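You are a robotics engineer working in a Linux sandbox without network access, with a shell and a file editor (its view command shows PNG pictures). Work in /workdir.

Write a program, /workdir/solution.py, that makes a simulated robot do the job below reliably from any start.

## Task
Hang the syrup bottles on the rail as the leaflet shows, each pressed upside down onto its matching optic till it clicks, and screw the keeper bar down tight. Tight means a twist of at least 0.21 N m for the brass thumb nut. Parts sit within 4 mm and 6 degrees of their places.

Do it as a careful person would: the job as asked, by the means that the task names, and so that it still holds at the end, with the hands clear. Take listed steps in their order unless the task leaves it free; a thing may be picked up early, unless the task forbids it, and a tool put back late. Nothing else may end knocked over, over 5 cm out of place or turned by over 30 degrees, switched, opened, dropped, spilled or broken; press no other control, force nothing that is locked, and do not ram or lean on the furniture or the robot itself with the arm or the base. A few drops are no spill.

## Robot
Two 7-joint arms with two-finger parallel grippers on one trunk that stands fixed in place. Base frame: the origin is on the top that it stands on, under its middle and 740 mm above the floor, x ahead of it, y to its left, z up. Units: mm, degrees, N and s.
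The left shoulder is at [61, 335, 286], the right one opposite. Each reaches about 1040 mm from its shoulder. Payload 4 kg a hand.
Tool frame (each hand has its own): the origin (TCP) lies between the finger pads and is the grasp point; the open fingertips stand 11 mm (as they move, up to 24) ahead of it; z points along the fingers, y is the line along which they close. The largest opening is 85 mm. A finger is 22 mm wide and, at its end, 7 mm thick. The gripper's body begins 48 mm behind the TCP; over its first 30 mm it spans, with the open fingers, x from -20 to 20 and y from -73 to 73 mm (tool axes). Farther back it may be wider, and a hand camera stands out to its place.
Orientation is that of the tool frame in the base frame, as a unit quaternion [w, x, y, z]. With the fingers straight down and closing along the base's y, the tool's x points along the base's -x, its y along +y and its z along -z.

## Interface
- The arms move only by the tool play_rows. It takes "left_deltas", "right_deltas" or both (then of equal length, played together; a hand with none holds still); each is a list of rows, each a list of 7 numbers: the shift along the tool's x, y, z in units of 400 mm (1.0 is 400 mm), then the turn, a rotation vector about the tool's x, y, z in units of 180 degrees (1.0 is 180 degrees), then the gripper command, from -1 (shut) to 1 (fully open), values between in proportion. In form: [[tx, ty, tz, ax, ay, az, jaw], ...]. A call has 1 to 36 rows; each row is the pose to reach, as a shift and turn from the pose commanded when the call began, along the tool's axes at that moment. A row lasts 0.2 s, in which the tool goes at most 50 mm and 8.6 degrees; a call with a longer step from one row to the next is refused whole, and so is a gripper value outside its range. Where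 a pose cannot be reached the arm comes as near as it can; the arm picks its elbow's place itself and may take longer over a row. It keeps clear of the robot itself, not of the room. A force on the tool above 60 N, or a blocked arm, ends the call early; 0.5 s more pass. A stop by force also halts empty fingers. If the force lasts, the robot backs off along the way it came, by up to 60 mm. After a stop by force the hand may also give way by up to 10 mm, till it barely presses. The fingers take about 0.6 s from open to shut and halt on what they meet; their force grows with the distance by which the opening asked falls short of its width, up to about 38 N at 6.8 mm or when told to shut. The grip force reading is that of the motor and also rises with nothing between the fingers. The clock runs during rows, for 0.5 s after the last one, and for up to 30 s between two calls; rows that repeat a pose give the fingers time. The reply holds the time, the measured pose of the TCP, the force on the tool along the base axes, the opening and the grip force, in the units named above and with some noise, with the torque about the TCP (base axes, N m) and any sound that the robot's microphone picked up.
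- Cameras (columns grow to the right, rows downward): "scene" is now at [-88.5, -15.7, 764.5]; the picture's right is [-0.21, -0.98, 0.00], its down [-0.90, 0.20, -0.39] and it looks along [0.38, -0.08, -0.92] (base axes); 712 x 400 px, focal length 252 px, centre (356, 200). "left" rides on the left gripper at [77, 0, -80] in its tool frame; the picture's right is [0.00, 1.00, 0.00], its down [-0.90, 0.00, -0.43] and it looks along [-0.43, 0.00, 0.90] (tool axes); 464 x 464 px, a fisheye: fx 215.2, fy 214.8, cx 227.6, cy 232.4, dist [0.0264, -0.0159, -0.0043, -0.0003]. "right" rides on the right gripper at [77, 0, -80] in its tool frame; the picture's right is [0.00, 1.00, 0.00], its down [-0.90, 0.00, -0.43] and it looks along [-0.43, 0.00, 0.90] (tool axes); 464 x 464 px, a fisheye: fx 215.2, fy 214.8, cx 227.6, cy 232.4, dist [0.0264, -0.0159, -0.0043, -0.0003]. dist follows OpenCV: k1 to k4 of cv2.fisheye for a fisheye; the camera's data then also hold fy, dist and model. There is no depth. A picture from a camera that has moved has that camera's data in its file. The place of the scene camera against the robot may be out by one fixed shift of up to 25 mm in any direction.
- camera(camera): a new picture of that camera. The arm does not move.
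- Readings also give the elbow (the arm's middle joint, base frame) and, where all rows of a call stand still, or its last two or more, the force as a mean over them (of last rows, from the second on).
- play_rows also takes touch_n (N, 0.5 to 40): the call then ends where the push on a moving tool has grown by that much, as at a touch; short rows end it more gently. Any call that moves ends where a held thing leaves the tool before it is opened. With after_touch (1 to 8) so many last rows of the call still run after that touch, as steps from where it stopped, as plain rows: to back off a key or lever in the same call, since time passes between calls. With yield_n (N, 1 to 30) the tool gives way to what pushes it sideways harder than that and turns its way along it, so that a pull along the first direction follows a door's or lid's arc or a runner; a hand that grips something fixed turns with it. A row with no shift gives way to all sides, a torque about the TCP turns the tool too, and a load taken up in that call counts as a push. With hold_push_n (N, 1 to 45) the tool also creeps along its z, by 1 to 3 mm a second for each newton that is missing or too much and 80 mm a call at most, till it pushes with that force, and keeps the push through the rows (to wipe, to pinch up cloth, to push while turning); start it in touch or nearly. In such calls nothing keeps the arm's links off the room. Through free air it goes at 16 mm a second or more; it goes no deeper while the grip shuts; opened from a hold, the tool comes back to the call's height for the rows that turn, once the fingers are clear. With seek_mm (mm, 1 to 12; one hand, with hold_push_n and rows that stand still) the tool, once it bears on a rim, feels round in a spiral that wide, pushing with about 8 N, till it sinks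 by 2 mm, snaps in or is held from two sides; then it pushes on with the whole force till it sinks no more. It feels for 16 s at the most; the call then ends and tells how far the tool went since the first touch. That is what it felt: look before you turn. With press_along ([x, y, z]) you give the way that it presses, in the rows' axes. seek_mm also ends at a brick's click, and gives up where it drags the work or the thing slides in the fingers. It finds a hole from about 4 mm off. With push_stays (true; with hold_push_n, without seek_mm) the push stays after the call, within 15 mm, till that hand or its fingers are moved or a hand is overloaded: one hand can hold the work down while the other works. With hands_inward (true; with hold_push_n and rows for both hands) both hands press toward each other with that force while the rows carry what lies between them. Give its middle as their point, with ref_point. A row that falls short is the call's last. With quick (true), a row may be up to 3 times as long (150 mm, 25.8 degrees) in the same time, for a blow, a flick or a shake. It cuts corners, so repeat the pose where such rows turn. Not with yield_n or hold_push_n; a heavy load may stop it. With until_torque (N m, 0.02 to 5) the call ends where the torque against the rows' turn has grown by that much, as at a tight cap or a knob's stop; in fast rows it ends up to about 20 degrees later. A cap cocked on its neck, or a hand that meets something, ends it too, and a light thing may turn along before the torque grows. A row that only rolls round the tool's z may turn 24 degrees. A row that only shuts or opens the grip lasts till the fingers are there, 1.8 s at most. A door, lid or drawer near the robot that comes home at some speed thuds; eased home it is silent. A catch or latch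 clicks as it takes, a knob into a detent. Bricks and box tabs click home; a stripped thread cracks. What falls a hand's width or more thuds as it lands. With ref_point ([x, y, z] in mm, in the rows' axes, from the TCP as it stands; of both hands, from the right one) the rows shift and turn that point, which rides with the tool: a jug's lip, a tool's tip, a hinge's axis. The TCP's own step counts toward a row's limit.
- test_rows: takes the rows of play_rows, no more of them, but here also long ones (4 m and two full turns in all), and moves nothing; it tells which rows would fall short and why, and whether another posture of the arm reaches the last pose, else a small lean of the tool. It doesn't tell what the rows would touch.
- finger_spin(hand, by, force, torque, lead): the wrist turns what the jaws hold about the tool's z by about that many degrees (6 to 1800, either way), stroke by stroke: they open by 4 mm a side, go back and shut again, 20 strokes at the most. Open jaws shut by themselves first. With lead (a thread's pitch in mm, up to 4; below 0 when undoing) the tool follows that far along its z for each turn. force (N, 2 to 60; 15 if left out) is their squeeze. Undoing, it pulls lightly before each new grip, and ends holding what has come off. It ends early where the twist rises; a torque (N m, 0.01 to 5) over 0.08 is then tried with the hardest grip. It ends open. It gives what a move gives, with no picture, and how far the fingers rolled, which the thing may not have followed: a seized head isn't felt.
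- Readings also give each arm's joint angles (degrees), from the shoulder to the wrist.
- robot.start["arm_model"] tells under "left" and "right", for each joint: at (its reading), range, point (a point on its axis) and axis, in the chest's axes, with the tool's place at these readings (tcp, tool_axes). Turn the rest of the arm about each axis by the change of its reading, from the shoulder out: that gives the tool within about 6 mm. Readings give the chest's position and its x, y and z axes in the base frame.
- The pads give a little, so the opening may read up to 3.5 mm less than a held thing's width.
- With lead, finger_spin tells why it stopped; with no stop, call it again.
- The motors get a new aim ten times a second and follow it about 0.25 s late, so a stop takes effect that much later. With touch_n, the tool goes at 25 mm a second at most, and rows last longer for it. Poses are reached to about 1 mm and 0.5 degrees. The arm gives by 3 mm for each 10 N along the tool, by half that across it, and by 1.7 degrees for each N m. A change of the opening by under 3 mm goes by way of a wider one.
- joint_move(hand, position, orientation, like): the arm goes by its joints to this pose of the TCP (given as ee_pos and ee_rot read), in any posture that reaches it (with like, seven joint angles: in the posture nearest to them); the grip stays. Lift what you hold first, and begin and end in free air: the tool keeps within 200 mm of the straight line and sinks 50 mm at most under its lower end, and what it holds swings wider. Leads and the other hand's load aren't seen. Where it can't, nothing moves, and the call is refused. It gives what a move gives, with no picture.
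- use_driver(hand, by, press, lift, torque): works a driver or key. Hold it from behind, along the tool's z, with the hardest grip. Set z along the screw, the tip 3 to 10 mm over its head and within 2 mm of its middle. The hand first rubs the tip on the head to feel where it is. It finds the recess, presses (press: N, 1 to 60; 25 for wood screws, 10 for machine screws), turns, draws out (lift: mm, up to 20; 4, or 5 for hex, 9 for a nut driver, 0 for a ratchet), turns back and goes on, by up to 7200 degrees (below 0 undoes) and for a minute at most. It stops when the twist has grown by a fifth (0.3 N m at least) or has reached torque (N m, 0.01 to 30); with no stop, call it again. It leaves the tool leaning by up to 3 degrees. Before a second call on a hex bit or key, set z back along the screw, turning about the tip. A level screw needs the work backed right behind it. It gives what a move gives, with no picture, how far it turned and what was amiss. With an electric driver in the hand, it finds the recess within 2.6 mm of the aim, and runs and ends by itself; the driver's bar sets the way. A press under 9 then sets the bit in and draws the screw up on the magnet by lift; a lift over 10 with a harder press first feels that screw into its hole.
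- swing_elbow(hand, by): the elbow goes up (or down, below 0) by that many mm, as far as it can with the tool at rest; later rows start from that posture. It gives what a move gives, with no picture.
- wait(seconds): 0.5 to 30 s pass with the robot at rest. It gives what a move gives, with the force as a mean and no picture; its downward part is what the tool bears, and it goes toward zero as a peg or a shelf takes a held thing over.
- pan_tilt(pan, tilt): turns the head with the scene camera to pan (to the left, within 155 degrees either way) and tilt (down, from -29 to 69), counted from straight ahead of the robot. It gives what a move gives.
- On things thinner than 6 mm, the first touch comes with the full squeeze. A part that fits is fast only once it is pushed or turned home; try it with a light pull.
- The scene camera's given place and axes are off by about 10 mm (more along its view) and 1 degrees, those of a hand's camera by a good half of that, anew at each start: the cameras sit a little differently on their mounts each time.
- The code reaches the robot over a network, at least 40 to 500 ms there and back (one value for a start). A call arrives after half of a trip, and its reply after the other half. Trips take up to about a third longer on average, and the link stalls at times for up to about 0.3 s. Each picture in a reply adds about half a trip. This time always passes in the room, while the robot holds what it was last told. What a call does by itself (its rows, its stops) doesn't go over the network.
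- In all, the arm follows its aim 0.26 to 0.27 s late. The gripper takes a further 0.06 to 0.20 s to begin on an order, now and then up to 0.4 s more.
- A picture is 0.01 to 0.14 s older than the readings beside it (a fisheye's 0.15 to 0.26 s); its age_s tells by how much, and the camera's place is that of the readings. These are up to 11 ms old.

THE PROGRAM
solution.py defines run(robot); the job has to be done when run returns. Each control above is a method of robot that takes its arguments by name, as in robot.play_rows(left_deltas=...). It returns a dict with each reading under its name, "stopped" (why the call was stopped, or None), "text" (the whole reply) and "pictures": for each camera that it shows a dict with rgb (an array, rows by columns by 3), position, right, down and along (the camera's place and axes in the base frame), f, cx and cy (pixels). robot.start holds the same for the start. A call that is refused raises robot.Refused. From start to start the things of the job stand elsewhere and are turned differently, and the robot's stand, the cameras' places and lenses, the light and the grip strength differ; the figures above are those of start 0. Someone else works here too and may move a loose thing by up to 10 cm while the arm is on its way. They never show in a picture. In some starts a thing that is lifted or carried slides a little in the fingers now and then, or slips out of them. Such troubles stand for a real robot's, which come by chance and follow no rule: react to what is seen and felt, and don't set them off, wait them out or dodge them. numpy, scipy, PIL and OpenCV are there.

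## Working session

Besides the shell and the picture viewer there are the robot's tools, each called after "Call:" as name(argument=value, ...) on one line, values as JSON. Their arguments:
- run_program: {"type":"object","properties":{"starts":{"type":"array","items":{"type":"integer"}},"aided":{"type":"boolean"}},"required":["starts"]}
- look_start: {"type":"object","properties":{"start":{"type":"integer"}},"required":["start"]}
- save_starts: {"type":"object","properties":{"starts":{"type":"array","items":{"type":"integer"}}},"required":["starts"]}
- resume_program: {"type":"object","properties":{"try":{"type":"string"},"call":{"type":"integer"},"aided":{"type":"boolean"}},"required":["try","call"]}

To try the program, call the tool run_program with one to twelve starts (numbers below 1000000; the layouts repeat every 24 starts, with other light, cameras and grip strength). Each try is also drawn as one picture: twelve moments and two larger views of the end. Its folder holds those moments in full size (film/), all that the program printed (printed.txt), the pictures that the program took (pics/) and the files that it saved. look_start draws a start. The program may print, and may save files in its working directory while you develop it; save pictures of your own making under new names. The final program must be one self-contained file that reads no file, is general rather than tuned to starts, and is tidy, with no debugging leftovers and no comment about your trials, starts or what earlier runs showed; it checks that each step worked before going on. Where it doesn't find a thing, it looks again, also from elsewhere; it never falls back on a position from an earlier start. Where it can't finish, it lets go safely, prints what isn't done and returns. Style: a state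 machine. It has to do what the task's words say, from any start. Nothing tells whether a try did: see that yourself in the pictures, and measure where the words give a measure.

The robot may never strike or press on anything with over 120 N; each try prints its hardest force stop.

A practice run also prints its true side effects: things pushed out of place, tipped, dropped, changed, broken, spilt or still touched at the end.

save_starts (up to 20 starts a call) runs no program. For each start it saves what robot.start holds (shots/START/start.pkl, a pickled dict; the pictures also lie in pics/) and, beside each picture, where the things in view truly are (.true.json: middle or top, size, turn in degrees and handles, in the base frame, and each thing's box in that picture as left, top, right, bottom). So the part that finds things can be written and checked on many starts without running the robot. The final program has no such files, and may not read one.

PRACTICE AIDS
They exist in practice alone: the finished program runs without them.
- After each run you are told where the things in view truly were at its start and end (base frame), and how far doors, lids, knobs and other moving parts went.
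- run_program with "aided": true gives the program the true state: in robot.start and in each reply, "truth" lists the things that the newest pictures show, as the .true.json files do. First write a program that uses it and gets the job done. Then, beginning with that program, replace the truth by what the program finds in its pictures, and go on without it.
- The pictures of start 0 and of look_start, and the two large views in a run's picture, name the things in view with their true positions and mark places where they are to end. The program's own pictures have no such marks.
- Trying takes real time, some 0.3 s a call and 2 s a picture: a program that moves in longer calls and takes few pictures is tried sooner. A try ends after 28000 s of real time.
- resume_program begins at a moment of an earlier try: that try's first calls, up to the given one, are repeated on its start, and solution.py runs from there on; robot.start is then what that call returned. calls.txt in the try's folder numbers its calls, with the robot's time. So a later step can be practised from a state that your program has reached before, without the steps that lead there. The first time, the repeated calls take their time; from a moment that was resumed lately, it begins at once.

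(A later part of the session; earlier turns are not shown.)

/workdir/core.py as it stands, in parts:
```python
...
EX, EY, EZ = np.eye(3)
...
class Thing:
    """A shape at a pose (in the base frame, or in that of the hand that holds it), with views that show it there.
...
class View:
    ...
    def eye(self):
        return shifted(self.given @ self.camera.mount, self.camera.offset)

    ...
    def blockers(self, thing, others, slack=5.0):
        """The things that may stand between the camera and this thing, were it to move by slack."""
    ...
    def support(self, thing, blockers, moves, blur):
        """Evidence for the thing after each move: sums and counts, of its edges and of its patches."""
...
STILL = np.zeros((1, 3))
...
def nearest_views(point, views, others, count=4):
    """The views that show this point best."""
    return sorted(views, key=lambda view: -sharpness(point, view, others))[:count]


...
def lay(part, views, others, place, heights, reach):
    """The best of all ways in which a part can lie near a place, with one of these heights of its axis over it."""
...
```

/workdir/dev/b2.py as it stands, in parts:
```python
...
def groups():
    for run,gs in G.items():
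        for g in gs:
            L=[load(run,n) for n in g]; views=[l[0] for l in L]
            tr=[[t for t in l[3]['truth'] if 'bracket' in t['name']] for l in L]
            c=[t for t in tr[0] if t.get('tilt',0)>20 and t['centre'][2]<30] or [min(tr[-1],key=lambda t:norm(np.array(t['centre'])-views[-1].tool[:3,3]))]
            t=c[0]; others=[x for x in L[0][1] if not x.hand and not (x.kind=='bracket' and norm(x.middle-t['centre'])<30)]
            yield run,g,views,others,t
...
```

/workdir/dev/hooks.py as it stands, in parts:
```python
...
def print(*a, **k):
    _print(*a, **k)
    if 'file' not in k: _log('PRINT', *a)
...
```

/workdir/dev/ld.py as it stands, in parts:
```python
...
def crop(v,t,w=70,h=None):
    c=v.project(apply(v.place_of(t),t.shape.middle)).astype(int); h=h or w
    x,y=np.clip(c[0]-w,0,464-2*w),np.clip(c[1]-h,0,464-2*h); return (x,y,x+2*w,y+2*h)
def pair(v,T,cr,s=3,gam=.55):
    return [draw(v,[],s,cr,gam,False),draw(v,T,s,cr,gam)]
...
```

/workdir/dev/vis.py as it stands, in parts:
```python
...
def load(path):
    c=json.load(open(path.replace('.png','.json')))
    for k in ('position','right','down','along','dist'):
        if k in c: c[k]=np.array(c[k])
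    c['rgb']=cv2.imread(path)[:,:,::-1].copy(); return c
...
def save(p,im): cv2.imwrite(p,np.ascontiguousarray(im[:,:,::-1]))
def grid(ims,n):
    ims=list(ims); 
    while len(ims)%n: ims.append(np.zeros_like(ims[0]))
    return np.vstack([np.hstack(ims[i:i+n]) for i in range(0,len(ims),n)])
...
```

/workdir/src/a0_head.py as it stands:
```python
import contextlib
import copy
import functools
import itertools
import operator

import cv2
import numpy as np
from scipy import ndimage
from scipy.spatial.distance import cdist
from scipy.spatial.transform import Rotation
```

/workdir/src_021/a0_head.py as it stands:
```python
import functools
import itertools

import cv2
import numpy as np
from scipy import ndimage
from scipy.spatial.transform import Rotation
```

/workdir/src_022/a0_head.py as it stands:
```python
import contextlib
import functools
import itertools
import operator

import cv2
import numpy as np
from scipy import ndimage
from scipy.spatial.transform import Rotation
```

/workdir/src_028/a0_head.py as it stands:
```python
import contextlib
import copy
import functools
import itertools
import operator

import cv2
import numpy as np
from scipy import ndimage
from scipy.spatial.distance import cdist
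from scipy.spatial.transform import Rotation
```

```bash
cd /workdir && export OMP_NUM_THREADS=1 OPENBLAS_NUM_THREADS=1; cat > dev/b13.py <<'E'
from dev.b2 import *
def parts(b,views,others):
    s,c=map(sum,zip(*[v.support(b,v.blockers(b,others),STILL,.7) for v in views])); return (s/(c+[[4],[1]]))[:,0].round(2),c[:,0].round()
TRUE=[3,3,3,3,2,3,3,3,0,1,1,3,2,3,3,3]
D=pickle.load(open('dev/scenes/b2.pkl','rb'))
print('true',[parts(Thing('bracket',S,R[k][0]),nearest_views(R[k][0][:3,3]+20*EZ,views,others,3),others)[0].tolist() for (run,g,views,others,t),(_,_,R),k in zip(groups(),D,TRUE)])
ims=[]
for run,ns,at in [('029_start5',(571,579,583),(138.9,-328)),('029_start5',(583,589,595),(143,-257)),('029_start5',(602,605,609),(139,-145.6)),('029_start5',(613,618),(218,-365)),('028_start5',(336,345,354),(140.4,-339)),('028_start5',(72,76,84),(180,-342)),('028_start5',(72,76),(146.6,-83.4)),('028_start5',(321,326,331),(138,-203))]:
    L=[load(run,n) for n in ns]; views=[l[0] for l in L]; O=L[-1][1]
    f,m=lay(Thing('bracket',S,np.eye(4)),views,O,np.r_[at,0.],(21,),6)
    if f is None: print(run,at,None); continue
    print(run,at,round(m,2),*parts(f,views,O)); v=nearest_views(f.middle+20*EZ,views,O,1)[0]; ims+=pair(v,[f],crop(v,f,45),2,.7)
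V.save('v/a.png',V.grid(ims,8))
E
python -m dev.b13
```

```text
true [[0.75, 0.52], [0.7, 0.36], [0.78, 0.53], [0.74, 0.82], [0.74, 0.59], [0.77, 0.62], [0.73, 0.55], [0.75, 0.41], [0.73, 0.53], [0.76, 0.55], [0.68, 0.41], [0.74, 0.62], [0.73, 0.49], [0.72, 0.57], [0.81, 0.74], [0.72, 0.75]]
029_start5 (138.9, -328) None
029_start5 (143, -257) 0.48 [0.24 0.84] [75.  5.]
029_start5 (139, -145.6) None
029_start5 (218, -365) 0.55 [0.56 0.55] [33.  2.]
028_start5 (140.4, -339) 0.61 [0.43 0.88] [236.   7.]
028_start5 (180, -342) 0.6 [0.5  0.77] [87.  3.]
028_start5 (146.6, -83.4) None
028_start5 (138, -203) None
```

View /workdir/v/a.png

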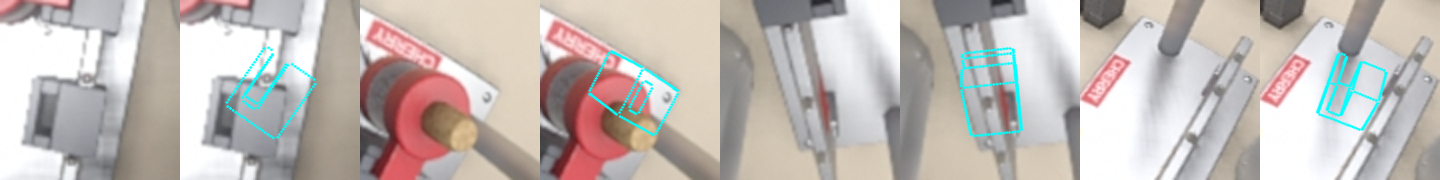

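```bash
cd /workdir; ls; wc -l src/*.py; cat mk.sh dev.sh
```

```text
core.py
dev
dev.sh
lg
lgn
log.txt
mk.sh
pics
res.sh
runs
shots
solution.py
src
src_021
src_022
src_023
src_024
src_028
start0
tru.py
v
    12 src/a0_head.py
    70 src/a_math.py
   135 src/b_shape.py
   216 src/c_view.py
   203 src/d_parts.py
   135 src/e_arm.py
   176 src/f_plan.py
   159 src/g_grasp.py
   100 src/h_fit.py
   347 src/i_find.py
    83 src/k_scene.py
   224 src/l_planner.py
   148 src/m_rig.py
   126 src/n_pilot.py
   424 src/p_job.py
     2 src/z_run.py
  2560 total
cat src/a0_head.py; for f in src/a_*.py src/[b-z]_*.py; do cat $f; echo; echo; done
# usage: sh dev.sh [extra python line ...]
sh mk.sh > core.py; cat core.py dev/hooks.py > solution.py; for l in "$@"; do echo "$l" >> solution.py; done
```

```bash
cd /workdir; cat src/n_pilot.py src/e_arm.py
```

```text
HEADROOM = 180.0


def novelty(point, views):
    """A rating of the directions from a point, by how far they lie from those of these views."""
    seen = unit(np.array([view.eye[:3, 3] for view in views] + [point - EZ]) - point)
    return lambda ways: angle_between(ways[:, None], seen).min(1).clip(0, 45)


def effort(start, goal):
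    """How much it takes to go from one posture to another."""
    return np.abs(goal - start) @ [1, 1, 1, 1, 0.6, 0.6, 0.3] / 60


class Pilot:
    """Takes the arms through free space, one at a time, with the other one parked."""

    def __init__(self, rig, scene, planner):
        self.rig, self.scene, self.planner = rig, scene, planner
        self.rng = np.random.default_rng(0)
        self.unseen = [Thing("unseen", make_solid(((-400, 520), (-900, 450), (0, 255))), np.eye(4))]

    def space(self, hand):
        other = self.rig.other(hand)
        load = next((part for part in self.scene.parts if part.hand == hand.name), None)
        return Space(hand.arm, self.scene.around() + self.unseen,
                     other.arm.balls(other.joints, other.width), self.scene.wall, [max(hand.width, hand.opening)], load)

    def travel(self, hand, postures):
        """Go to the first of these postures to which there is a way; with a load, over the table if that can be done."""
        for stand, posture in itertools.product([self.scene.stand] * hand.loaded + [None], (4 * list(postures))[:4]):
            path = self.space(hand).route(hand.joints, posture, self.rng, stand)
            if path:
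                with contextlib.suppress(Refusal):
                    for waypoint in path[1:]:
                        hand.swing(waypoint)
                    return
        raise Refusal(f"the {hand.name} arm has no way to its goal")

    def park(self, hand):
        posture = np.r_[PARKED[hand.name][:6], np.clip(hand.joints[6], -120, 120)]
        if np.abs(hand.joints - posture)[:6].max() > 10:
            self.travel(hand, [posture])

    def engage(self, name):
        hand = self.rig.hands[name]
        self.park(self.rig.other(hand))
        return hand

    def withdraw(self, hand):
        """Draw an empty hand back, or else up, if that leads into the clear."""
        space, share = self.space(hand), np.linspace(0.3, 1, 4)[:, None]
        ways = (-BACK * hand.tool[:3, 2], BACK * EZ)
        gaps = [space.hand_gap(shifted(np.tile(hand.tool, (4, 1, 1)), share * way), cap=10.0).min() for way in ways]
        if max(gaps) >= min(0, space.hand_gap(hand.tool[None])[0]):
            hand.shift(ways[int(gaps[1] > gaps[0] + 2)], pace=10, touch_n=8)

    def lift_clear(self, hand):
        """Lift a load straight up until there is room under it, as far as the arm is free to."""
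        space, heights = self.space(hand), np.arange(0, 121, 10)
        tools = shifted(np.tile(hand.tool, (len(heights), 1, 1)), heights[:, None] * EZ)
        q, reached = hand.arm.follow(tools, np.tile(hand.joints, (len(heights), 1)))
        gaps = space.gap(q, cap=10.0)
        free = np.logical_and.accumulate(reached & (hand.arm.room(q) > 6) & (gaps > gaps[0] - 1))
        height = heights[np.where(free, space.slide_gap(tools), -np.inf).argmax()]
        if height:
            hand.shift(height * EZ, pace=15, touch_n=8)

    def enter(self, leg, tools, rise, placing, onward=None):
        """Go to the entry of the best stroke to one of these tool poses, and return that pose's index.

        Given the merits and postures of the strokes that may come next, a short way there counts too.
        """
        hand = self.rig.hands[leg.hand]
        index, merit, postures = self.planner.strokes(leg.hand, leg.part, leg.grasp, tools, rise, placing)
        if not len(index):
            raise Setback(f"the {hand.name} hand has no room for the {leg.part}")
        cost = (3 if placing else 1) * effort(hand.joints, postures) - merit
        if onward and len(onward[0]):
            cost += (3 * effort(postures[:, None], onward[1]) - onward[0]).min(1)
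        best = np.argsort(cost)
        best = best[index[best] == index[best[0]]]
        self.travel(hand, postures[best])
        return index[best[0]]

    def go_to_take(self, leg):
        _, *onward = self.planner.strokes(leg.hand, leg.part, leg.grasp, self.planner.aims(leg) @ leg.grip, leg.rise, True)
        self.enter(leg, (leg.part.at @ leg.grip)[None], LIFT, False, onward)

    def go_to_put(self, leg):
        goals = self.planner.aims(leg)
        self.lift_clear(self.rig.hands[leg.hand])
        leg.goal = goals[self.enter(leg, goals @ leg.grip, leg.rise, True)]

    def look_from(self, hand, tool):
        """A picture from this tool pose."""
        postures, _ = hand.arm.postures(tool[None])
        postures = postures[(hand.arm.room(postures) > 8) & (self.space(hand).gap(postures) > 15)]
        self.travel(hand, postures[np.argsort(effort(hand.joints, postures))])
        return hand.picture()

    def look_at(self, point, distance, leans, worth):
        """A picture of a point from above the loose things; worth rates the directions from the point to the eye."""
        turns = np.array([grip((0, 0, 0), heading, lean, 0) for heading in range(0, 360, 20) for lean in leans])
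        outward = -(turns @ MOUNT)[:, :3, 2]
        tools = shifted(turns, point + distance * outward - (turns @ MOUNT)[:, :3, 3])
        tools[:, 2, 3] = np.maximum(tools[:, 2, 3], HEADROOM + 15)
        eyes = (tools @ MOUNT)[:, :3, 3]
        around = point + lattice((20, 20), (20, 20))
        others = [t for t in self.scene.around() if clearance([t], point) > 5]
        clear = np.array([1 - np.any([t.shape.hides(apply(inverse(t.at), around), apply(inverse(t.at), eye))
                                      for t in others], axis=0).mean() for eye in eyes])
        value = worth(unit(eyes - point)) + 40 * clear
        options = []
        for hand in self.rig.hands.values():
            space = self.planner.space(hand.name, [FULL_OPENING])
            index, merit, postures = rate_strokes(space, [tools])
            rating = value[index] + np.minimum(merit, 24) - effort(hand.joints, postures) - 30 * (space.gap(postures) < 20)
            options += [(rating[i], hand.name, postures[i]) for i in np.argsort(-rating)[:15:5]]
        for _, name, posture in sorted(options, key=operator.itemgetter(0), reverse=True):
            with contextlib.suppress(Refusal):
                hand = self.engage(name)
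                hand.open_to(FULL_OPENING)
                self.travel(hand, [posture])
                return hand.picture()
        raise Refusal("no hand can look there")
FULL_OPENING = 85.0


def fingertip(opening):
    """How far the fingertips stand ahead of the TCP at this opening."""
    return float(np.sqrt(57.15 ** 2 - (opening / 2 - 5.5) ** 2) - 33.0)


def gripper(hand, opening):
    """The gripper, as far as it stands in its camera's way."""
    h, t, s = opening / 2, fingertip(opening), Shape()
    for side in (1, -1):
        s.box((-11, 11), (side * h, side * (h + 6.9)), (t - 38, t - 2.5), edges="")
        s.box((-10, 10), (side * (h + 6.9), side * (h + 16)), (t - 50, t - 9), edges="")
        s.box((-19, 19), (side * (h - 6), side * (h + 30)), (t - 80, t - 39), edges="")
        s.box((-20, 20), (side * 8, side * (h + 30)), (-90, t - 59), edges="")
    s.box((-38, 38), (-45, 45), (-160, -68), edges="")
    return Thing("gripper", s, np.eye(4), hand=hand)


def pads(hand):
    """The edges of the open finger pads that the hand's camera sees."""
    s, tip, root = Shape(1.5), 7.5, -26.9
    for inner, rubber, outer in np.outer((1, -1), (42.9, 44.4, 49.5)):
        for x, y in ((-11, inner), (11, rubber), (11, outer)):
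            s.line((x, y, tip - 4), (x, y, root + 4))
        for z in (tip, root):
            s.line((11, rubber, z), (11, outer, z))
        s.line((-8, inner, root + 0.2), (8, inner, root))
    s.corners = s.points
    return Thing("pads", s, np.eye(4), hand=hand)


def tool_balls(opening):
    """Balls (x, y, z, radius) that hold the hand, with a margin that grows away from the fingertips."""
    h, t = opening / 2, fingertip(opening)
    finger = [(x, h + 3.5, t - 4.5, 5) for x in (-7, 0, 7)]
    finger += [(x, h + 7.5, t - z, 9.5) for x in (-3.5, 3.5) for z in (16, 31)]
    finger += [(x, h + 15, t - 53, 16) for x in (-4, 4)]
    finger += [(0, h / 2 + 41, -60, 19), (0, 60, -82, 18), (0, 46, -102, 20), (0, h / 2 + 9, -62, 20)]
    body = [(0, 0, -98, 42), (0, 0, -130, 45), (0, 0, -165, 50), (0, 0, -205, 50), (0, 0, -250, 50),
            (78, 0, -90, 21), (87, 0, -112, 22), (52, 0, -112, 17), (-40, 0, -92, 27), (-40, 0, -122, 27),
            (52, 22, -180, 34), (52, -22, -180, 34)]
    return np.array(finger + [(x, -y, z, r) for x, y, z, r in finger] + body, float)


class Arm:
    """One arm's joints: where they put the tool and the links, and which readings reach a pose."""

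    UPPER, FORE, HAND = 420.8, 314.4, 309.5
    LINK_RADII = np.array([58] * 2 + [56] * 5 + [58] * 2 + [54] * 3 + [50] * 3, float)

    def __init__(self, hand, start):
        model, chest = start["arm_model"][hand], np.array(start["chest position"])
        self.at, self.limits = np.array(model["at"]), np.array(model["range"], float)
        self.points, self.axes = np.array(model["point"]) + chest, unit(model["axis"])
        self.tcp = np.array(model["tcp"]) + chest
        self.tool_axes = Rotation.from_matrix(np.array(model["tool_axes"]).T).as_matrix()
        self.side = 1 if hand == "left" else -1
        self.signs = np.array([-self.side, 1, self.side, 1, self.side, 1, self.side])
        self.shoulder = np.array([*self.points[0, :2], self.points[1, 2]])

    def forward(self, q):
        """Tool poses, and each joint's point and axis, for rows of joint angles."""
        q = np.atleast_2d(q)
        r, t = np.broadcast_to(np.eye(3), (len(q), 3, 3)), np.zeros((len(q), 3))
        points, axes = np.empty((2, len(q), 7, 3))
        for i in range(7):
            points[:, i], axes[:, i] = r @ self.points[i] + t, r @ self.axes[i]
            r = r @ turn(self.axes[i], q[:, i] - self.at[i])
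            t = points[:, i] - r @ self.points[i]
        return pose(r @ self.tcp + t, r @ self.tool_axes), points, axes

    def links(self, q):
        """Tool poses and the centres of the link balls: shoulder, upper arm, elbow, forearm, wrist."""
        tool, p, a = self.forward(q)
        shoulder, elbow, wrist = p[:, 1], p[:, 3], p[:, 5]
        centres = [shoulder + 14 * a[:, 1], shoulder - 14 * a[:, 1]]
        centres += [shoulder + (elbow - shoulder) * s / 6 for s in range(1, 6)]
        centres += [elbow + 14 * a[:, 3], elbow - 14 * a[:, 3]]
        centres += [elbow + (wrist - elbow) * s / 5 for s in range(1, 5)]
        centres += [wrist + 14 * a[:, 5], wrist - 14 * a[:, 5]]
        return tool, np.stack(centres, 1)

    def balls(self, q, opening):
        """Balls (x, y, z, radius) that hold the whole arm in one posture."""
        (tool,), (links,) = self.links(q)
        own = tool_balls(opening)
        return np.vstack([np.column_stack([links, self.LINK_RADII]), np.column_stack([apply(tool, own[:, :3]), own[:, 3]])])

    def follow(self, goal, q, rounds=8):
        """The postures nearest to q that reach the goal poses, and which of them did."""
        q = np.array(np.atleast_2d(q), float)
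        for left in range(rounds, -1, -1):
            tool, points, axes = self.forward(q)
            spin = Rotation.from_matrix(goal[..., :3, :3] @ tool[:, :3, :3].transpose(0, 2, 1)).as_rotvec()
            miss = np.hstack([(goal[..., :3, 3] - tool[:, :3, 3]) / 300, spin])
            worst = np.abs(miss).max(1)
            if not left or worst.max() < 3e-4:
                return q, worst < 2e-3
            j = np.concatenate([np.cross(axes, tool[:, None, :3, 3] - points) / 300, axes], 2)
            step = (j @ np.linalg.solve(j.transpose(0, 2, 1) @ j + 3e-4 * np.eye(6), miss[..., None]))[..., 0]
            q += np.degrees(step * np.minimum(1, 0.4 / (np.abs(step).max(1, keepdims=True) + 1e-9)))

    def room(self, q):
        """Degrees to the nearest joint limit."""
        return np.minimum(q - self.limits[:, 0], self.limits[:, 1] - q).min(-1)

    def postures(self, goals, swings=np.arange(-100, 101, 20)):
        """Postures for each goal pose over the elbow's swing, with the index of the goal that each one reaches."""
        index = np.repeat(np.arange(len(goals)), len(swings))
        swing = np.radians(np.tile(swings, len(goals)))[:, None]
        wrist = (goals[:, :3, 3] - self.HAND * goals[:, :3, 2] - self.shoulder)[index]
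        span, along = norm(wrist)[:, None], unit(wrist)
        cosine = np.clip((self.UPPER ** 2 + span ** 2 - self.FORE ** 2) / (2 * self.UPPER * span), -1, 0.999)
        up = unit(EZ - along * along[:, 2:])
        upper = cosine * along + np.sqrt(1 - cosine ** 2) * (np.cos(swing) * up + np.sin(swing) * np.cross(along, up))

        def aim(v):
            return np.degrees([np.arctan2(v[:, 1], v[:, 0]), np.arccos(np.clip(v[:, 2], -1, 1))])

        a1, a2 = aim(upper)
        frame = turn(EZ, a1) @ turn(EY, a2)
        a3, a4 = aim(np.einsum("nji,nj->ni", frame, unit(wrist - self.UPPER * upper)))
        rest = (frame @ turn(EZ, a3) @ turn(EY, a4)).transpose(0, 2, 1) @ goals[index, :3, :3]
        a = np.column_stack([a1, a2, a3, a4, *aim(rest[:, :, 2]), np.degrees(np.arctan2(-rest[:, 2, 1], rest[:, 2, 0]))])
        a = np.vstack([a, a * [1, -1, 1, 1, 1, 1, 1] + [180, 0, 180, 0, 0, 0, 0]])
        a = np.vstack([a, a * [1, 1, 1, 1, 1, -1, 1] + [0, 0, 0, 0, 180, 0, 180]])
        q, index = wrap(a * self.signs), np.tile(index, 4)
        keep = (self.room(q) > 0) & (np.tile(span[:, 0], 4) < self.UPPER + self.FORE)
        q, index = q[keep], index[keep]
        if not len(q):
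            return q, index
        q, reached = self.follow(goals[index], q, rounds=5)
        return q[reached], index[reached]
```

```bash
cd /workdir; cat src/m_rig.py src/p_job.py | cut -c1-170 | head -c 29500
```

```text
AT_REST = np.zeros((10, 3))


class Setback(Exception):
    """A step did not work out; the job takes stock and tries again."""


class Refusal(Setback):
    """There is no way to make a move; nothing was touched."""


class Hand:
    """One arm with its gripper and camera: what it reads, and the calls that move it."""

    def __init__(self, name, rig):
        self.name, self.rig, self.arm = name, rig, Arm(name, rig.robot.start)
        self.camera, self.opening = Camera(name), FULL_OPENING
        self.bias = np.zeros(3)

    def read(self, what):
        return np.array(self.rig.now[f"{self.name}_{what}"], float)

    @property
    def joints(self):
        return self.read("joint angles")

    @property
    def width(self):
        return float(self.read("gripper_width"))

    @property
    def gape(self):
        """The distance between the pads' faces, which give a little under a grip."""
        return self.width + (1.5 if self.opening == 0 else 0.0)

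    @property
    def tool(self):
        return pose(self.read("ee_pos") + self.bias, Rotation.from_quat(np.roll(self.read("ee_rot"), -1)).as_matrix())

    @property
    def loaded(self):
        return self.opening == 0 and self.width > 3

    def grips(self, width):
        return self.opening == 0 and abs(self.width - width) <= 3.5

    def view(self, picture):
        return View(picture, self.camera, gripper(self.name, self.gape))

    def picture(self):
        self.rig.call("wait", seconds=0.5)
        view = self.view(self.rig.call("camera", camera=self.name)["pictures"][self.name])
        self.bias = view.tool[:3, 3] - self.read("ee_pos")
        return view

    def play(self, ways, **options):
        """Play rows of shifts (mm) and turns (degrees) along the tool's axes. Returns why it stopped, if it did."""
        rows = [[*(way / np.repeat([400, 180], 3)).tolist(), self.opening / 42.5 - 1] for way in ways]
        return self.rig.call("play_rows", **{f"{self.name}_deltas": rows}, **options)["stopped"]

    def step(self, change, pace=25.0, rest=0, **options):
        """Move straight by change (a pose in the tool's frame), pace mm a row."""
        way = untwist(change)
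        count = int(np.clip(max(norm(way[:3]) / pace, norm(way[3:]) / min(7.0, pace / 2)) + 1, 1, 36 - rest))
        return self.play(np.r_[np.arange(1, count + 1) / count, np.ones(rest)][:, None] * way, **options)

    def shift(self, by, **options):
        return self.step(pose(np.asarray(by, float) @ self.tool[:3, :3]), **options)

    def move(self, goal, **options):
        """Move through free air to a pose."""
        stopped = self.step(inverse(self.tool) @ goal, **options)
        if stopped:
            raise Setback(f"the {self.name} hand was stopped: {stopped}")

    def home_in(self, goal, drop, askew):
        """Sink by stages to a pose from drop mm over it, taking out what the arm misses. Returns whether the way was free."""
        borne = self.read("ft_force")[2]
        for left in (drop, 0.66 * drop, 0.33 * drop, 0, 0, 0, 0):
            miss = untwist(inverse(self.tool) @ shifted(goal, left * EZ))
            if left == 0 and norm((self.tool - goal)[:2, 3]) < 0.3 and norm(miss[:3]) < 1 and norm(miss[3:]) < askew:
                break
            self.move(shifted(goal, left * EZ), pace=10, rest=1, touch_n=10)
            if self.read("ft_force")[2] > borne + 5:
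                return False
        return True

    def open_to(self, opening):
        if opening != self.opening:
            self.opening = opening
            self.step(np.eye(4), rest=1)

    def press(self, force, down, path=AT_REST, **options):
        """Push along down with this force, while the tool goes through the shifts of path (base axes)."""
        axes = self.tool[:3, :3]
        return self.play(np.hstack([path @ axes, 0 * path]), hold_push_n=force, press_along=(down @ axes).tolist(), **options)

    def spin(self, way, torque, most):
        """Turn a nut on (way 1) or off (-1), by most mm of its thread. Returns how far it went, and why it stopped."""
        gone, stopped = 0.0, None
        while not stopped and gone < most:
            by = float(np.clip(360 * (most - gone) / THREAD_PITCH, 90, 1800))
            reply = self.rig.call("finger_spin", hand=self.name, by=way * by, lead=way * THREAD_PITCH, torque=torque)
            gone, stopped = gone + max(abs(reply.get("fingers rolled", 0)), 30) / 360 * THREAD_PITCH, reply["stopped"]
        self.opening = 0 if self.read("finger_force") > 5 else self.width
        return gone, stopped or ""

    def swing(self, goal, depth=0):
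        """Go straight through joint space, in stretches short enough to leave the arm no choice."""
        start, width = self.joints, self.width
        count = int((np.abs(goal - start) / [45, 35, 45, 45, 60, 45, 100]).max()) + 1
        for i in range(1, count + 1):
            q = start + (goal - start) * i / count
            tool = self.arm.forward(q)[0][0]
            try:
                reply = self.rig.call("joint_move", hand=self.name, position=tool[:3, 3].tolist(), like=q.tolist(),
                                      orientation=np.roll(Rotation.from_matrix(tool[:3, :3]).as_quat(), 1).tolist())
            except Refusal:
                if depth == 2:
                    raise
                self.swing((self.joints + q) / 2, depth + 1)
                self.swing(q, depth + 1)
                continue
            if reply["stopped"]:
                raise Setback(f"the {self.name} arm was stopped: {reply['stopped']}")
            if self.opening == 0 and not self.grips(width):
                raise Setback(f"the {self.name} hand's load has shifted")


class Rig:
    """The robot, with its newest readings."""

    def __init__(self, robot):
        self.robot, self.now, self.sounds = robot, robot.start, ""
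        self.hands = {name: Hand(name, self) for name in HANDS}

    def call(self, control, **arguments):
        try:
            reply = getattr(self.robot, control)(**arguments)
        except self.robot.Refused as refusal:
            raise Refusal(f"{control} was refused: {refusal}") from refusal
        self.sounds += "".join(line for line in reply["text"].splitlines() if line.startswith("heard"))
        if "left_ee_pos" in reply:
            self.now = reply
        return reply

    def other(self, hand):
        return self.hands[HANDS[hand.name == HANDS[0]]]
SURVEY = [("right", (310, -290, 335), 180), ("right", (290, -620, 335), 180), ("right", (210, -570, 340), 90),
          ("left", (310, -70, 335), 180), ("left", (290, 210, 335), 180), ("left", (200, 90, 340), -90)]
SWEEP = [(x, y, 30) for x in (140, -80) for y in (0, 280, -280, 520, -520)]
KIT = ([(kind, colour) for kind in ("bottle", "optic") for colour in COLOURS]
       + [("bar", None)] + [("bracket", None)] * 3 + [("nut", None)] * 2 + [("sleeve", None)] * 2)
PRESS = {"bracket": 15, "optic": 12, "bottle": 15, "sleeve": 10, "bar": 8, "nut": 8}
WIGGLE = np.sin(np.linspace(0, 2 * np.pi, 18))[:, None]
TOO_DEEP, TIGHT = 9.0, 0.3
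MOST_SETBACKS = 30


class GiveUp(Exception):
    """The job cannot be finished."""


class Job:
    """The state machine: each state is a method that returns the next one."""

    def __init__(self, robot):
        self.rig, self.scene = Rig(robot), Scene()
        self.planner = Planner(self.scene, {name: hand.arm for name, hand in self.rig.hands.items()})
        self.pilot = Pilot(self.rig, self.scene, self.planner)
        self.missing = [Thing(kind, SHAPES[kind], None, colour) for kind, colour in KIT]
        self.views, self.labelled, self.empty_places, self.doubted = [], [], [], []
        self.leg = self.hand = self.home = None
        self.misses, self.setbacks, self.ending = 0, 0, False

    def run(self):
        state = self.survey
        while state:
            try:
                state = state()
            except Exception as trouble:
                print(f"Trouble: {trouble}.")
                self.setbacks += 1
                self.ending |= isinstance(trouble, GiveUp) or self.setbacks > MOST_SETBACKS
                state = self.recover if self.setbacks <= MOST_SETBACKS + 8 else self.let_go

    # Finding things

    def survey(self):
        """Look over the whole table, and find the stand, the leaflet and the parts."""
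        scene = self.scene
        self.views = [hand.view(self.rig.robot.start["pictures"][name]) for name, hand in self.rig.hands.items()]
        for view in self.views:
            rough_calibration(view)
        for aside in ((0, 0, 0), (50, -60, 20), (-30, 70, 20)):
            for name, position, heading in SURVEY:
                self.views.append(self.pilot.look_from(self.pilot.engage(name), grip(np.add(position, aside), heading, 0, 0)))
            if self.find_fixtures():
                break
        if not scene.stand:
            raise GiveUp("the stand was not found")
        for part in list(self.missing):
            found, merit_found = find(part, self.views, scene.things, scene.free_ground)
            if merit_found > LIKELY:
                self.enlist(part, found)
        calibrate(self.views, [scene.stand] + [part for part in scene.parts if part.kind != "bar"], scene.things)
        self.pilot.unseen = []
        return self.search

    def find_fixtures(self):
        """Take the stand and the leaflet into the scene. Returns whether both were found."""
        scene = self.scene
        if not scene.stand:
            stand, merit_found = find_stand(self.views, scene.things)
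            if merit_found < PRESENT:
                return False
            calibrate(self.views, [stand], scene.things)
            scene.set_stand(stand, read_labels(stand, self.views))
        leaflet, merit_found = find_leaflet(self.views, scene.things)
        scene.fixtures += [leaflet] * (merit_found > PRESENT)
        return merit_found > PRESENT

    def enlist(self, part, found):
        """Count a missing part as found."""
        scene = self.scene
        self.missing.remove(part)
        scene.parts.append(found)
        if part.kind == "bar" and all(thing.kind != "rest" for thing in scene.fixtures):
            rest, merit_found = find_rest(found, self.views, scene.things)
            scene.fixtures += [rest] * (merit_found > FAINT)

    def lose(self, part, views):
        """Count a part as missing; only these pictures are still true."""
        for slot in self.scene.slots:
            slot.part = None if slot.part is part else slot.part
        self.scene.parts.remove(part)
        self.missing.append(part)
        self.views = views

    def search(self):
        """Look for a missing part: close up wherever there is a hint of it, and else all over the table."""
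        if self.ending or not self.missing + self.doubted:
            return self.choose
        if self.doubted:
            return self.inspect
        scene, part, seats = self.scene, self.missing[0], []
        sweep, best = list(apply(scene.stand.at, SWEEP)), (None, PRESENT)
        allowed = scene.free_ground & (sum(norm((GROUND - place)[..., :2]) < 25 for place in self.empty_places) < 2)
        if part.at is not None:
            last, seats = np.r_[part.middle[:2], 30], [scene.seat(slot, hung=True) for slot in scene.slots_for(part)]
            over_seats = [apply(place, part.shape.middle) for place in seats if norm((place[:3, 3] - last)[:2]) < 60]
            sweep = [*over_seats, last, *sorted(sweep, key=lambda point: norm(point - last))]
        sweep, aims = itertools.cycle(sweep), []
        for _ in range(20):
            found, merit_found = find(part, self.views, scene.things, allowed, True, seats) if self.views else (None, 0)
            close = merit_found > FAINT and sum(sharpness(found.middle, view, scene.things) > 0.62 for view in self.views)
            best = max(best, (found, merit_found * (close > 1)), key=BY_MERIT)
            if best[1] > LIKELY:
                break
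            spent = merit_found > FAINT and (close > 2 or sum(norm(aim - found.middle) < 25 for aim in aims) > 2)
            if spent:
                allowed = allowed & (norm((GROUND - found.middle)[..., :2]) > 25)
                seats = [place for place in seats if norm((place - found.at)[:3, 3]) > 55]
            point, distance = (found.middle, 210) if merit_found > FAINT and not spent else (next(sweep), 280)
            aims.append(point)
            with contextlib.suppress(Refusal):
                self.views.append(self.pilot.look_at(point, distance, (-20, 0, 20), novelty(point, self.views)))
        if best[0] is None:
            raise GiveUp(f"the {part} was not found")
        self.enlist(part, best[0])
        return self.search

    def track(self, part, view):
        """Correct a loose part's pose by a new picture. Returns whether it is still where it was."""
        others = without(self.scene.things, part)
        found, merit_found = follow_part(part, view, others)
        if merit_found < SURE:
            around = self.scene.free_ground & (norm((GROUND - part.middle)[..., :2]) < 140)
            other, merit_other = find(part, [view], others, around)
            if merit_other > max(LIKELY, merit_found + 0.05) and norm(other.middle - found.middle) > 4:
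                merit_found = 0.0
        if merit_found > PRESENT:
            part.at, part.views = found.at, found.views
            return True
        print(f"The {part} is not where it was.")
        self.lose(part, [view])
        return False

    def read_label(self):
        """Look at a bottle from the side until it is clear which way its label faces."""
        bottle = self.leg.part
        point, views, facings = apply(bottle.at, (0, 0, 60)), [], []
        while len(views) < 5 and (len(facings) < 2 or angle_between(*facings[-2:]) > 5):
            edges, new = turn(EZ, [-LABEL_ARC, LABEL_ARC]) @ bottle.at[:3, 0], novelty(point, views)
            views.append(self.pilot.look_at(point, 230, (-25, -10), lambda ways: 60 * (ways @ edges.T).max(1) + new(ways)))
            if not self.track(bottle, views[-1]):
                return self.search
            others = without(self.scene.things, bottle)
            turned, clarity = turn_to_label(bottle, views[-1:], others)
            if clarity > 0.4:
                seen = bottle.moved(turned)
                fit({seen: ON_TABLE}, views[-1:], others)
                facings.append(seen.at[:3, 0])
            bottle.at = turned if clarity > 0.4 else turn_to_label(bottle, views, others)[0]
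        if facings:
            x, y, _ = np.sum(facings[-2:], axis=0)
            bottle.at = upright(*bottle.at[:3, 3], np.degrees(np.arctan2(y, x)))
        self.labelled.append(bottle)
        return self.choose

    # Taking a part up

    def choose(self):
        """Decide on the next carry."""
        slots = self.scene.next_slots
        if self.ending or not slots:
            return self.finish
        parts = [part for part in self.scene.loose if part.kind == slots[0].kind]
        leg = self.planner.next_leg(slots, parts) or next(filter(None, map(self.planner.make_room, parts)), None)
        self.leg = leg
        if leg is None:
            self.empty_places.append(parts[-1].middle)
            self.lose(parts[-1], [])
            raise Setback(f"no hand can bring the {parts[-1]} to its place")
        if leg.part.kind == "bottle" and leg.slot and not is_fallen(leg.part) and leg.part not in self.labelled:
            return self.read_label
        return self.approach

    def approach(self):
        """Bring the open hand before the part, and see that the part is still there."""
        leg, part = self.leg, self.leg.part
        hand = self.hand = self.pilot.engage(leg.hand)
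        hand.open_to(leg.grasp.opening)
        planned = part.at @ leg.grip
        self.pilot.go_to_take(leg)
        if not self.track(part, hand.picture()):
            return self.search
        change = untwist(inverse(planned) @ part.at @ leg.grip)
        return self.choose if norm(change[:3]) > 8 or norm(change[3:]) > 8 else self.reach

    def reach(self):
        """Bring the fingers round the part."""
        part, hand = self.leg.part, self.hand
        tool = part.at @ self.leg.grip
        self.views, part.views = [], []
        hand.move(tool @ pose(-0.7 * BACK * EZ))
        hand.step(inverse(hand.tool) @ tool, touch_n=5)
        if norm(hand.tool[:3, 3] - tool[:3, 3]) > 4:
            raise Setback(f"the fingers met something on their way to the {part}")
        return self.level if is_tipped(part) else self.grasp

    def level(self):
        """Push a bar that leans on its rest away from it, so that it comes to lie flat."""
        hand, bar = self.hand, self.leg.part
        downhill, flat = unit(bar.at[:3, 2] * [1, 1, 0]), levelled(bar)
        hand.shift(26 * downhill, pace=3, touch_n=12)
        hand.shift(-10 * downhill, pace=4)
        bar.at = shifted(flat, 13 * downhill - flat[2, 3] * EZ)
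        return self.release

    def grasp(self):
        """Take the part, and lift it unless it already stands on its seat."""
        leg, hand, part = self.leg, self.hand, self.leg.part
        hand.open_to(0)
        if not hand.grips(leg.grasp.width):
            self.empty_places += [part.middle] * (not hand.loaded)
            self.lose(part, [])
            raise Setback(f"the fingers did not close on the {part}")
        on_seat, self.home = self.scene.slot_under(part), shifted(hand.tool, (leg.goal - part.at)[2, 3] * EZ)
        offset = untwist(inverse(hand.tool) @ part.at @ leg.grip)
        part.at, part.hand, part.slack = twist(offset * [1, 0, 1, 0, 1, 0]) @ inverse(leg.grip), hand.name, 0.0
        self.labelled, self.misses, self.rig.sounds = without(self.labelled, part), 0, ""
        if on_seat:
            return self.press
        hand.move(shifted(hand.tool, LIFT * EZ))
        return self.carry

    def carry(self):
        """Bring the part over its goal."""
        self.pilot.go_to_put(self.leg)
        return self.align if self.leg.slot else self.set_down

    # Putting it down

    def look_at_load(self):
        """Take a picture, and correct by it how the part sits in the fingers."""
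        leg, hand, part = self.leg, self.hand, self.leg.part
        view, others = hand.picture(), without(self.scene.things, part)
        if not hand.loaded:
            raise Setback(f"the fingers no longer hold the {part}")
        found, merit_found = follow_held(part, view, others)
        sure = hand.grips(leg.grasp.width)
        if not sure or merit_found < PRESENT and not part.slack:
            other, merit_other = find_held(part, view, others, hand.gape)
            if merit_other > max(PRESENT, merit_found + 0.1):
                found, sure = other, False
        part.at = found.at
        slide = untwist(part.at @ leg.grip)
        if not sure or (norm(slide[:3]) > 7 or norm(slide[3:]) > 5) and not part.slack:
            leg.adopt(hand.gape, sure)
            raise Setback(f"the {part} has slid in the fingers")
        return view

    def set_down(self):
        """Lower the part until it touches the table."""
        leg, hand, part = self.leg, self.hand, self.leg.part
        self.look_at_load()
        tool = leg.goal @ (leg.grip if part.slack else inverse(part.at))
        hand.move(shifted(tool, (leg.rise - 10) * EZ), pace=15, touch_n=10)
        touched = hand.shift(-(leg.rise + 5 + part.slack) * EZ, pace=4, touch_n=3)
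        off = (hand.tool - tool)[:3, 3]
        if not hand.loaded or not part.slack and (not touched or off[2] > 9):
            leg.adopt(hand.gape, sure=False)
            raise Setback(f"the {part} did not come to stand on the table")
        part.at, part.hand = shifted(leg.goal, off * [1, 1, 0]), None
        return self.release

    def sight(self):
        """Where the tool must be for the held part to sit in its slot, from a picture of both."""
        leg, view, goal = self.leg, self.look_at_load(), self.leg.goal
        held = leg.part.moved(leg.part.at)
        if held.kind in MATES:
            support = leg.slot.below.part
            seen, mate = support.moved(support.at), apply(goal, MATES[held.kind])
            fit({held: AS_SEEN, seen: IN_PLACE}, [view], without(self.scene.things, leg.part, support))
            goal = shifted(goal, apply(seen.at @ inverse(support.at), mate) - mate)
        return goal @ inverse(held.at)

    def align(self):
        """Bring the part just over its seat."""
        self.hand.move(shifted(self.sight(), (OVERLAP[self.leg.part.kind] + 9) * self.leg.up), pace=10, touch_n=10)
        return self.insert

    def proud(self):
        """How far the tool stands above the place where its part is home; for a nut, where its thread begins."""
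        return (self.hand.tool - self.home)[:3, 3] @ self.leg.up - THREAD_LENGTH * (self.leg.part.kind == "nut")

    def insert(self):
        """Lower the part onto its seat, feeling for the way in if it stands up on a rim."""
        hand, kind, up = self.hand, self.leg.part.kind, self.leg.up
        self.home, self.rig.sounds = self.sight(), ""
        free = hand.home_in(shifted(self.home, (OVERLAP[kind] + 2) * up), 4, 0.15 if kind == "bar" else 0.4)
        if kind in MATES and not free:
            self.leg.adopt(hand.gape, sure=False)
            return self.back_out
        hand.shift(-(OVERLAP[kind] + TOO_DEEP + 5) * up, pace=3, touch_n=4)
        if hand.loaded and self.proud() > max(OVERLAP[kind] - 10, 3):
            hand.press(PRESS[kind], -up, seek_mm=4)
        return self.press

    def press(self):
        """Press the part home: straight at first, then with a wiggle, or harder for a bottle's click."""
        leg, hand, kind = self.leg, self.hand, self.leg.part.kind
        wiggle = np.vstack([2.5 * WIGGLE * leg.goal[:3, 0], 1.5 * WIGGLE * leg.goal[:3, 1]])
        firm = 35 if kind == "bottle" else PRESS[kind]
        for force, path, deepest in ((PRESS[kind], AT_REST, TOO_DEEP), (firm, AT_REST, 4), (firm, wiggle, 4)):
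            if not hand.loaded or self.proud() < -deepest:
                leg.adopt(hand.gape, sure=False)
                break
            hand.press(force, -leg.up, path)
            clicked = "snap" in self.rig.sounds or "click" in self.rig.sounds
            allowed = 3 if kind != "bottle" or clicked else 1.5 if force == firm else -99
            if hand.grips(leg.grasp.width) and -TOO_DEEP < self.proud() < allowed:
                return self.screw if kind == "nut" else self.seated
        return self.back_out

    def screw(self):
        """Run the nut down its stud until it is tight on the bar; if it does not get there, run it off again."""
        hand, way = self.hand, self.proud() + THREAD_LENGTH
        gone, stopped = hand.spin(1, TIGHT, 2 * THREAD_LENGTH)
        if "torque asked" in stopped and gone > way - 2.5:
            return self.seated
        hand.spin(-1, 2 * TIGHT, min(gone + THREAD_LENGTH - way, THREAD_LENGTH) + THREAD_PITCH)
        return self.back_out

    def back_out(self):
        """Draw the part off a seat on which it has not gone home."""
        leg, hand = self.leg, self.hand
        hand.shift((leg.rise - (hand.tool - self.home)[:3, 3] @ leg.up) * leg.up, pace=5, touch_n=20)
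        raise Setback(f"the {leg.part} did not go home")

    def seated(self):
        """Count the part as home."""
        leg = self.leg
        leg.part.at, leg.part.hand, leg.slot.part = self.scene.seat(leg.slot, hung=True), None, leg.part
        self.doubted = [*without(self.doubted, leg.slot.below), leg.slot]
        return self.release

    def release(self):
        """Open the fingers and draw back."""
        leg, hand = self.leg, self.hand
        hand.open_to(leg.grasp.opening)
        hand.move(hand.tool @ pose(-BACK * EZ), pace=15)
        self.views = [hand.picture()]
        return self.inspect if leg.slot else self.settle

    def settle(self):
        """See that the part lies as it was put; after a rough carry, find anew how it lies."""
        if self.leg.rough:
            self.lose(self.leg.part, self.views)
        else:
            self.track(self.leg.part, self.views[0])
        return self.search

    def inspect(self):
        """See that a part sits in its slot, from more than one place if the first one leaves a doubt."""
        slot = self.doubted.pop()
        if slot.part is None:
            return self.search
        part, others = slot.part, without(self.scene.things, slot.part)
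        views = [view for view in self.views[-1:] if sharpness(part.middle, view, others) > 0.5]
        while not views or seated_merit(part, views[-1], others) < PRESENT:
            if len(views) == 3:
                print(f"The {part} has not stayed in its place.")
                self.lose(part, self.views)
                self.doubted += filter(None, [slot.below])
                break
            views.append(self.pilot.look_at(part.middle, 200, (-25, -10, 5), novelty(part.middle, views)))
            self.views.append(views[-1])
        return self.search

    # Setbacks, and the end

    def recover(self):
        """Go on from a setback: with the load if there is one, or else get the empty hand clear and look about."""
        leg, hand = self.leg, self.hand
        if leg and leg.part.hand:
            self.doubted = self.scene.topmost
            if hand.loaded:
                return self.retry
        self.leg = None
        if leg and leg.part.hand:
            print(f"The {leg.part} has left the fingers.")
            leg.part.at, leg.part.hand = hand.tool @ leg.part.at, None
            self.lose(leg.part, [])
        elif leg:
            self.planner.failures.append((leg.hand, leg.part.at @ leg.grip))
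        if leg and hand and hand.name == leg.hand:
            hand.open_to(max(hand.opening, leg.grasp.opening))
            self.pilot.withdraw(hand)
        return self.survey if self.pilot.unseen and not self.ending else self.search

    def retry(self):
        """Carry the load to its slot once more, or put it aside if that has little promise."""
        leg, hand = self.leg, self.hand
        self.look_at_load()
        self.misses += 1
        if self.misses > 2 or self.ending or not (leg.slot and leg.grasp.seats):
            self.planner.failures.append((hand.name, leg.goal @ leg.grip))
            self.leg = self.planner.put_aside(leg, hand.tool[:3, 3]) or leg
        return self.carry

    def finish(self):
        """Take both hands clear of the work."""
        self.leg, self.ending = None, True
        for hand in self.rig.hands.values():
            self.pilot.park(hand)
        return self.report

    def let_go(self):
        """The last resort: lower any load until something bears it, and open the fingers."""
        for hand in self.rig.hands.values():
            if hand.loaded:
                with contextlib.suppress(Setback):
                    hand.shift(-hand.tool[2, 3] * EZ, pace=10, touch_n=3)
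                    hand.open_to(min(hand.width + 20, FULL_OPENING))
                    hand.step(pose(-BACK * EZ), pace=10, touch_n=8)
        return self.report

    def report(self):
        undone = [str(slot) for slot in self.scene.slots if slot.part is None] if self.scene.slots else ["everything"]
        print("Not done: " + ", ".join(undone) + "." if undone else "Done: the bottles hang, and both nuts are tight.")
```

```bash
cd /workdir; cat src/m_rig.py src/p_job.py | cut -c1-170 | tail -c +29400; cat src/k_scene.py
```

```text
class Slot:
    """A place on the stand, the slot of the part on which it hangs, and the part that sits there."""

    def __init__(self, kind, y, colour=None, below=None):
        self.kind, self.y, self.colour, self.below, self.part = kind, y, colour, below, None

    def __str__(self):
        side = "left" if self.y > 0 else "right" if self.y < 0 else "middle"
        return self.kind if self.kind == "bar" else f"{self.colour or side} {self.kind}"


class Scene:
    """What is known of the table: the stand and its slots, the other fixed things, and the parts."""

    def __init__(self):
        self.stand, self.slots = None, []
        self.fixtures, self.parts = robot_body(), []

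    def set_stand(self, stand, order):
        """Take in the stand, with its slots in the leaflet's order."""
        self.stand = stand
        self.fixtures.append(stand)
        brackets = [Slot("bracket", y) for y in order.values()]
        optics = [Slot("optic", bracket.y, colour, bracket) for bracket, colour in zip(brackets, order)]
        bottles = [Slot("bottle", optic.y, optic.colour, optic) for optic in optics]
        sleeves, nuts = ([Slot(kind, -POST_Y), Slot(kind, POST_Y)] for kind in ("sleeve", "nut"))
        self.slots = brackets + optics + bottles + sleeves + [Slot("bar", 0.0)] + nuts

    @property
    def things(self):
        return self.fixtures + self.parts

    @property
    def loose(self):
        return without(self.parts, *[slot.part for slot in self.slots])

    @property
    def wall(self):
        return self.stand.at[0, 3] + TABLE_BACK if self.stand else -200.0

    @property
    def next_slots(self):
        """The empty slots of the first step that is not done."""
        empty = [slot for slot in self.slots if slot.part is None]
        return [slot for slot in empty if slot.kind == empty[0].kind]

    @property
    def topmost(self):
        """The slots of the last parts that were hung on the rail, one for each place along it."""
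        return list({slot.y: slot for slot in self.slots if slot.part and slot.kind in ON_RAIL}.values())

    def around(self, part=None):
        """The things that no hand holds, but for this part."""
        return [thing for thing in without(self.things, part) if not thing.hand]

    def seat(self, slot, hung=False):
        return self.stand.at @ seat(slot.kind, slot.y, hung)

    def slots_for(self, part):
        return [slot for slot in self.slots if (slot.kind, slot.colour, slot.part) == (part.kind, part.colour, None)]

    def slot_under(self, part):
        """The empty slot on whose seat a loose part stands, if any."""
        for slot in self.slots_for(part):
            off = (part.at - self.seat(slot, hung=True))[:3, 3]
            if norm(off[:2]) < 8 and -5 < off[2] < OVERLAP[part.kind] + 5:
                return slot
        return None

    def rider(self, part):
        """The loose optic that hangs on this part, if any."""
        pocket = apply(part.at, (POCKET_X, 0, BRACKET_TOP))
        optics = [other for other in self.loose if (part.kind, other.kind) == ("bracket", "optic")]
        return next((optic for optic in optics if norm(apply(optic.at, MATES["optic"]) - pocket) < 15), None)

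    @property
    def free_ground(self):
        """The cells of the ground grid on which a part can stand and be seen."""
        free = inset(self.stand, GROUND) > 0
        for leaflet in (t for t in self.fixtures if t.kind == "leaflet"):
            x, y, _ = np.moveaxis(apply(inverse(upright(*leaflet.at[:2, 3], 0, yaw_of(leaflet.at))), GROUND), -1, 0)
            free &= (x > 0) | (np.abs(y) > 215 - 0.4 * x)
        return free
```

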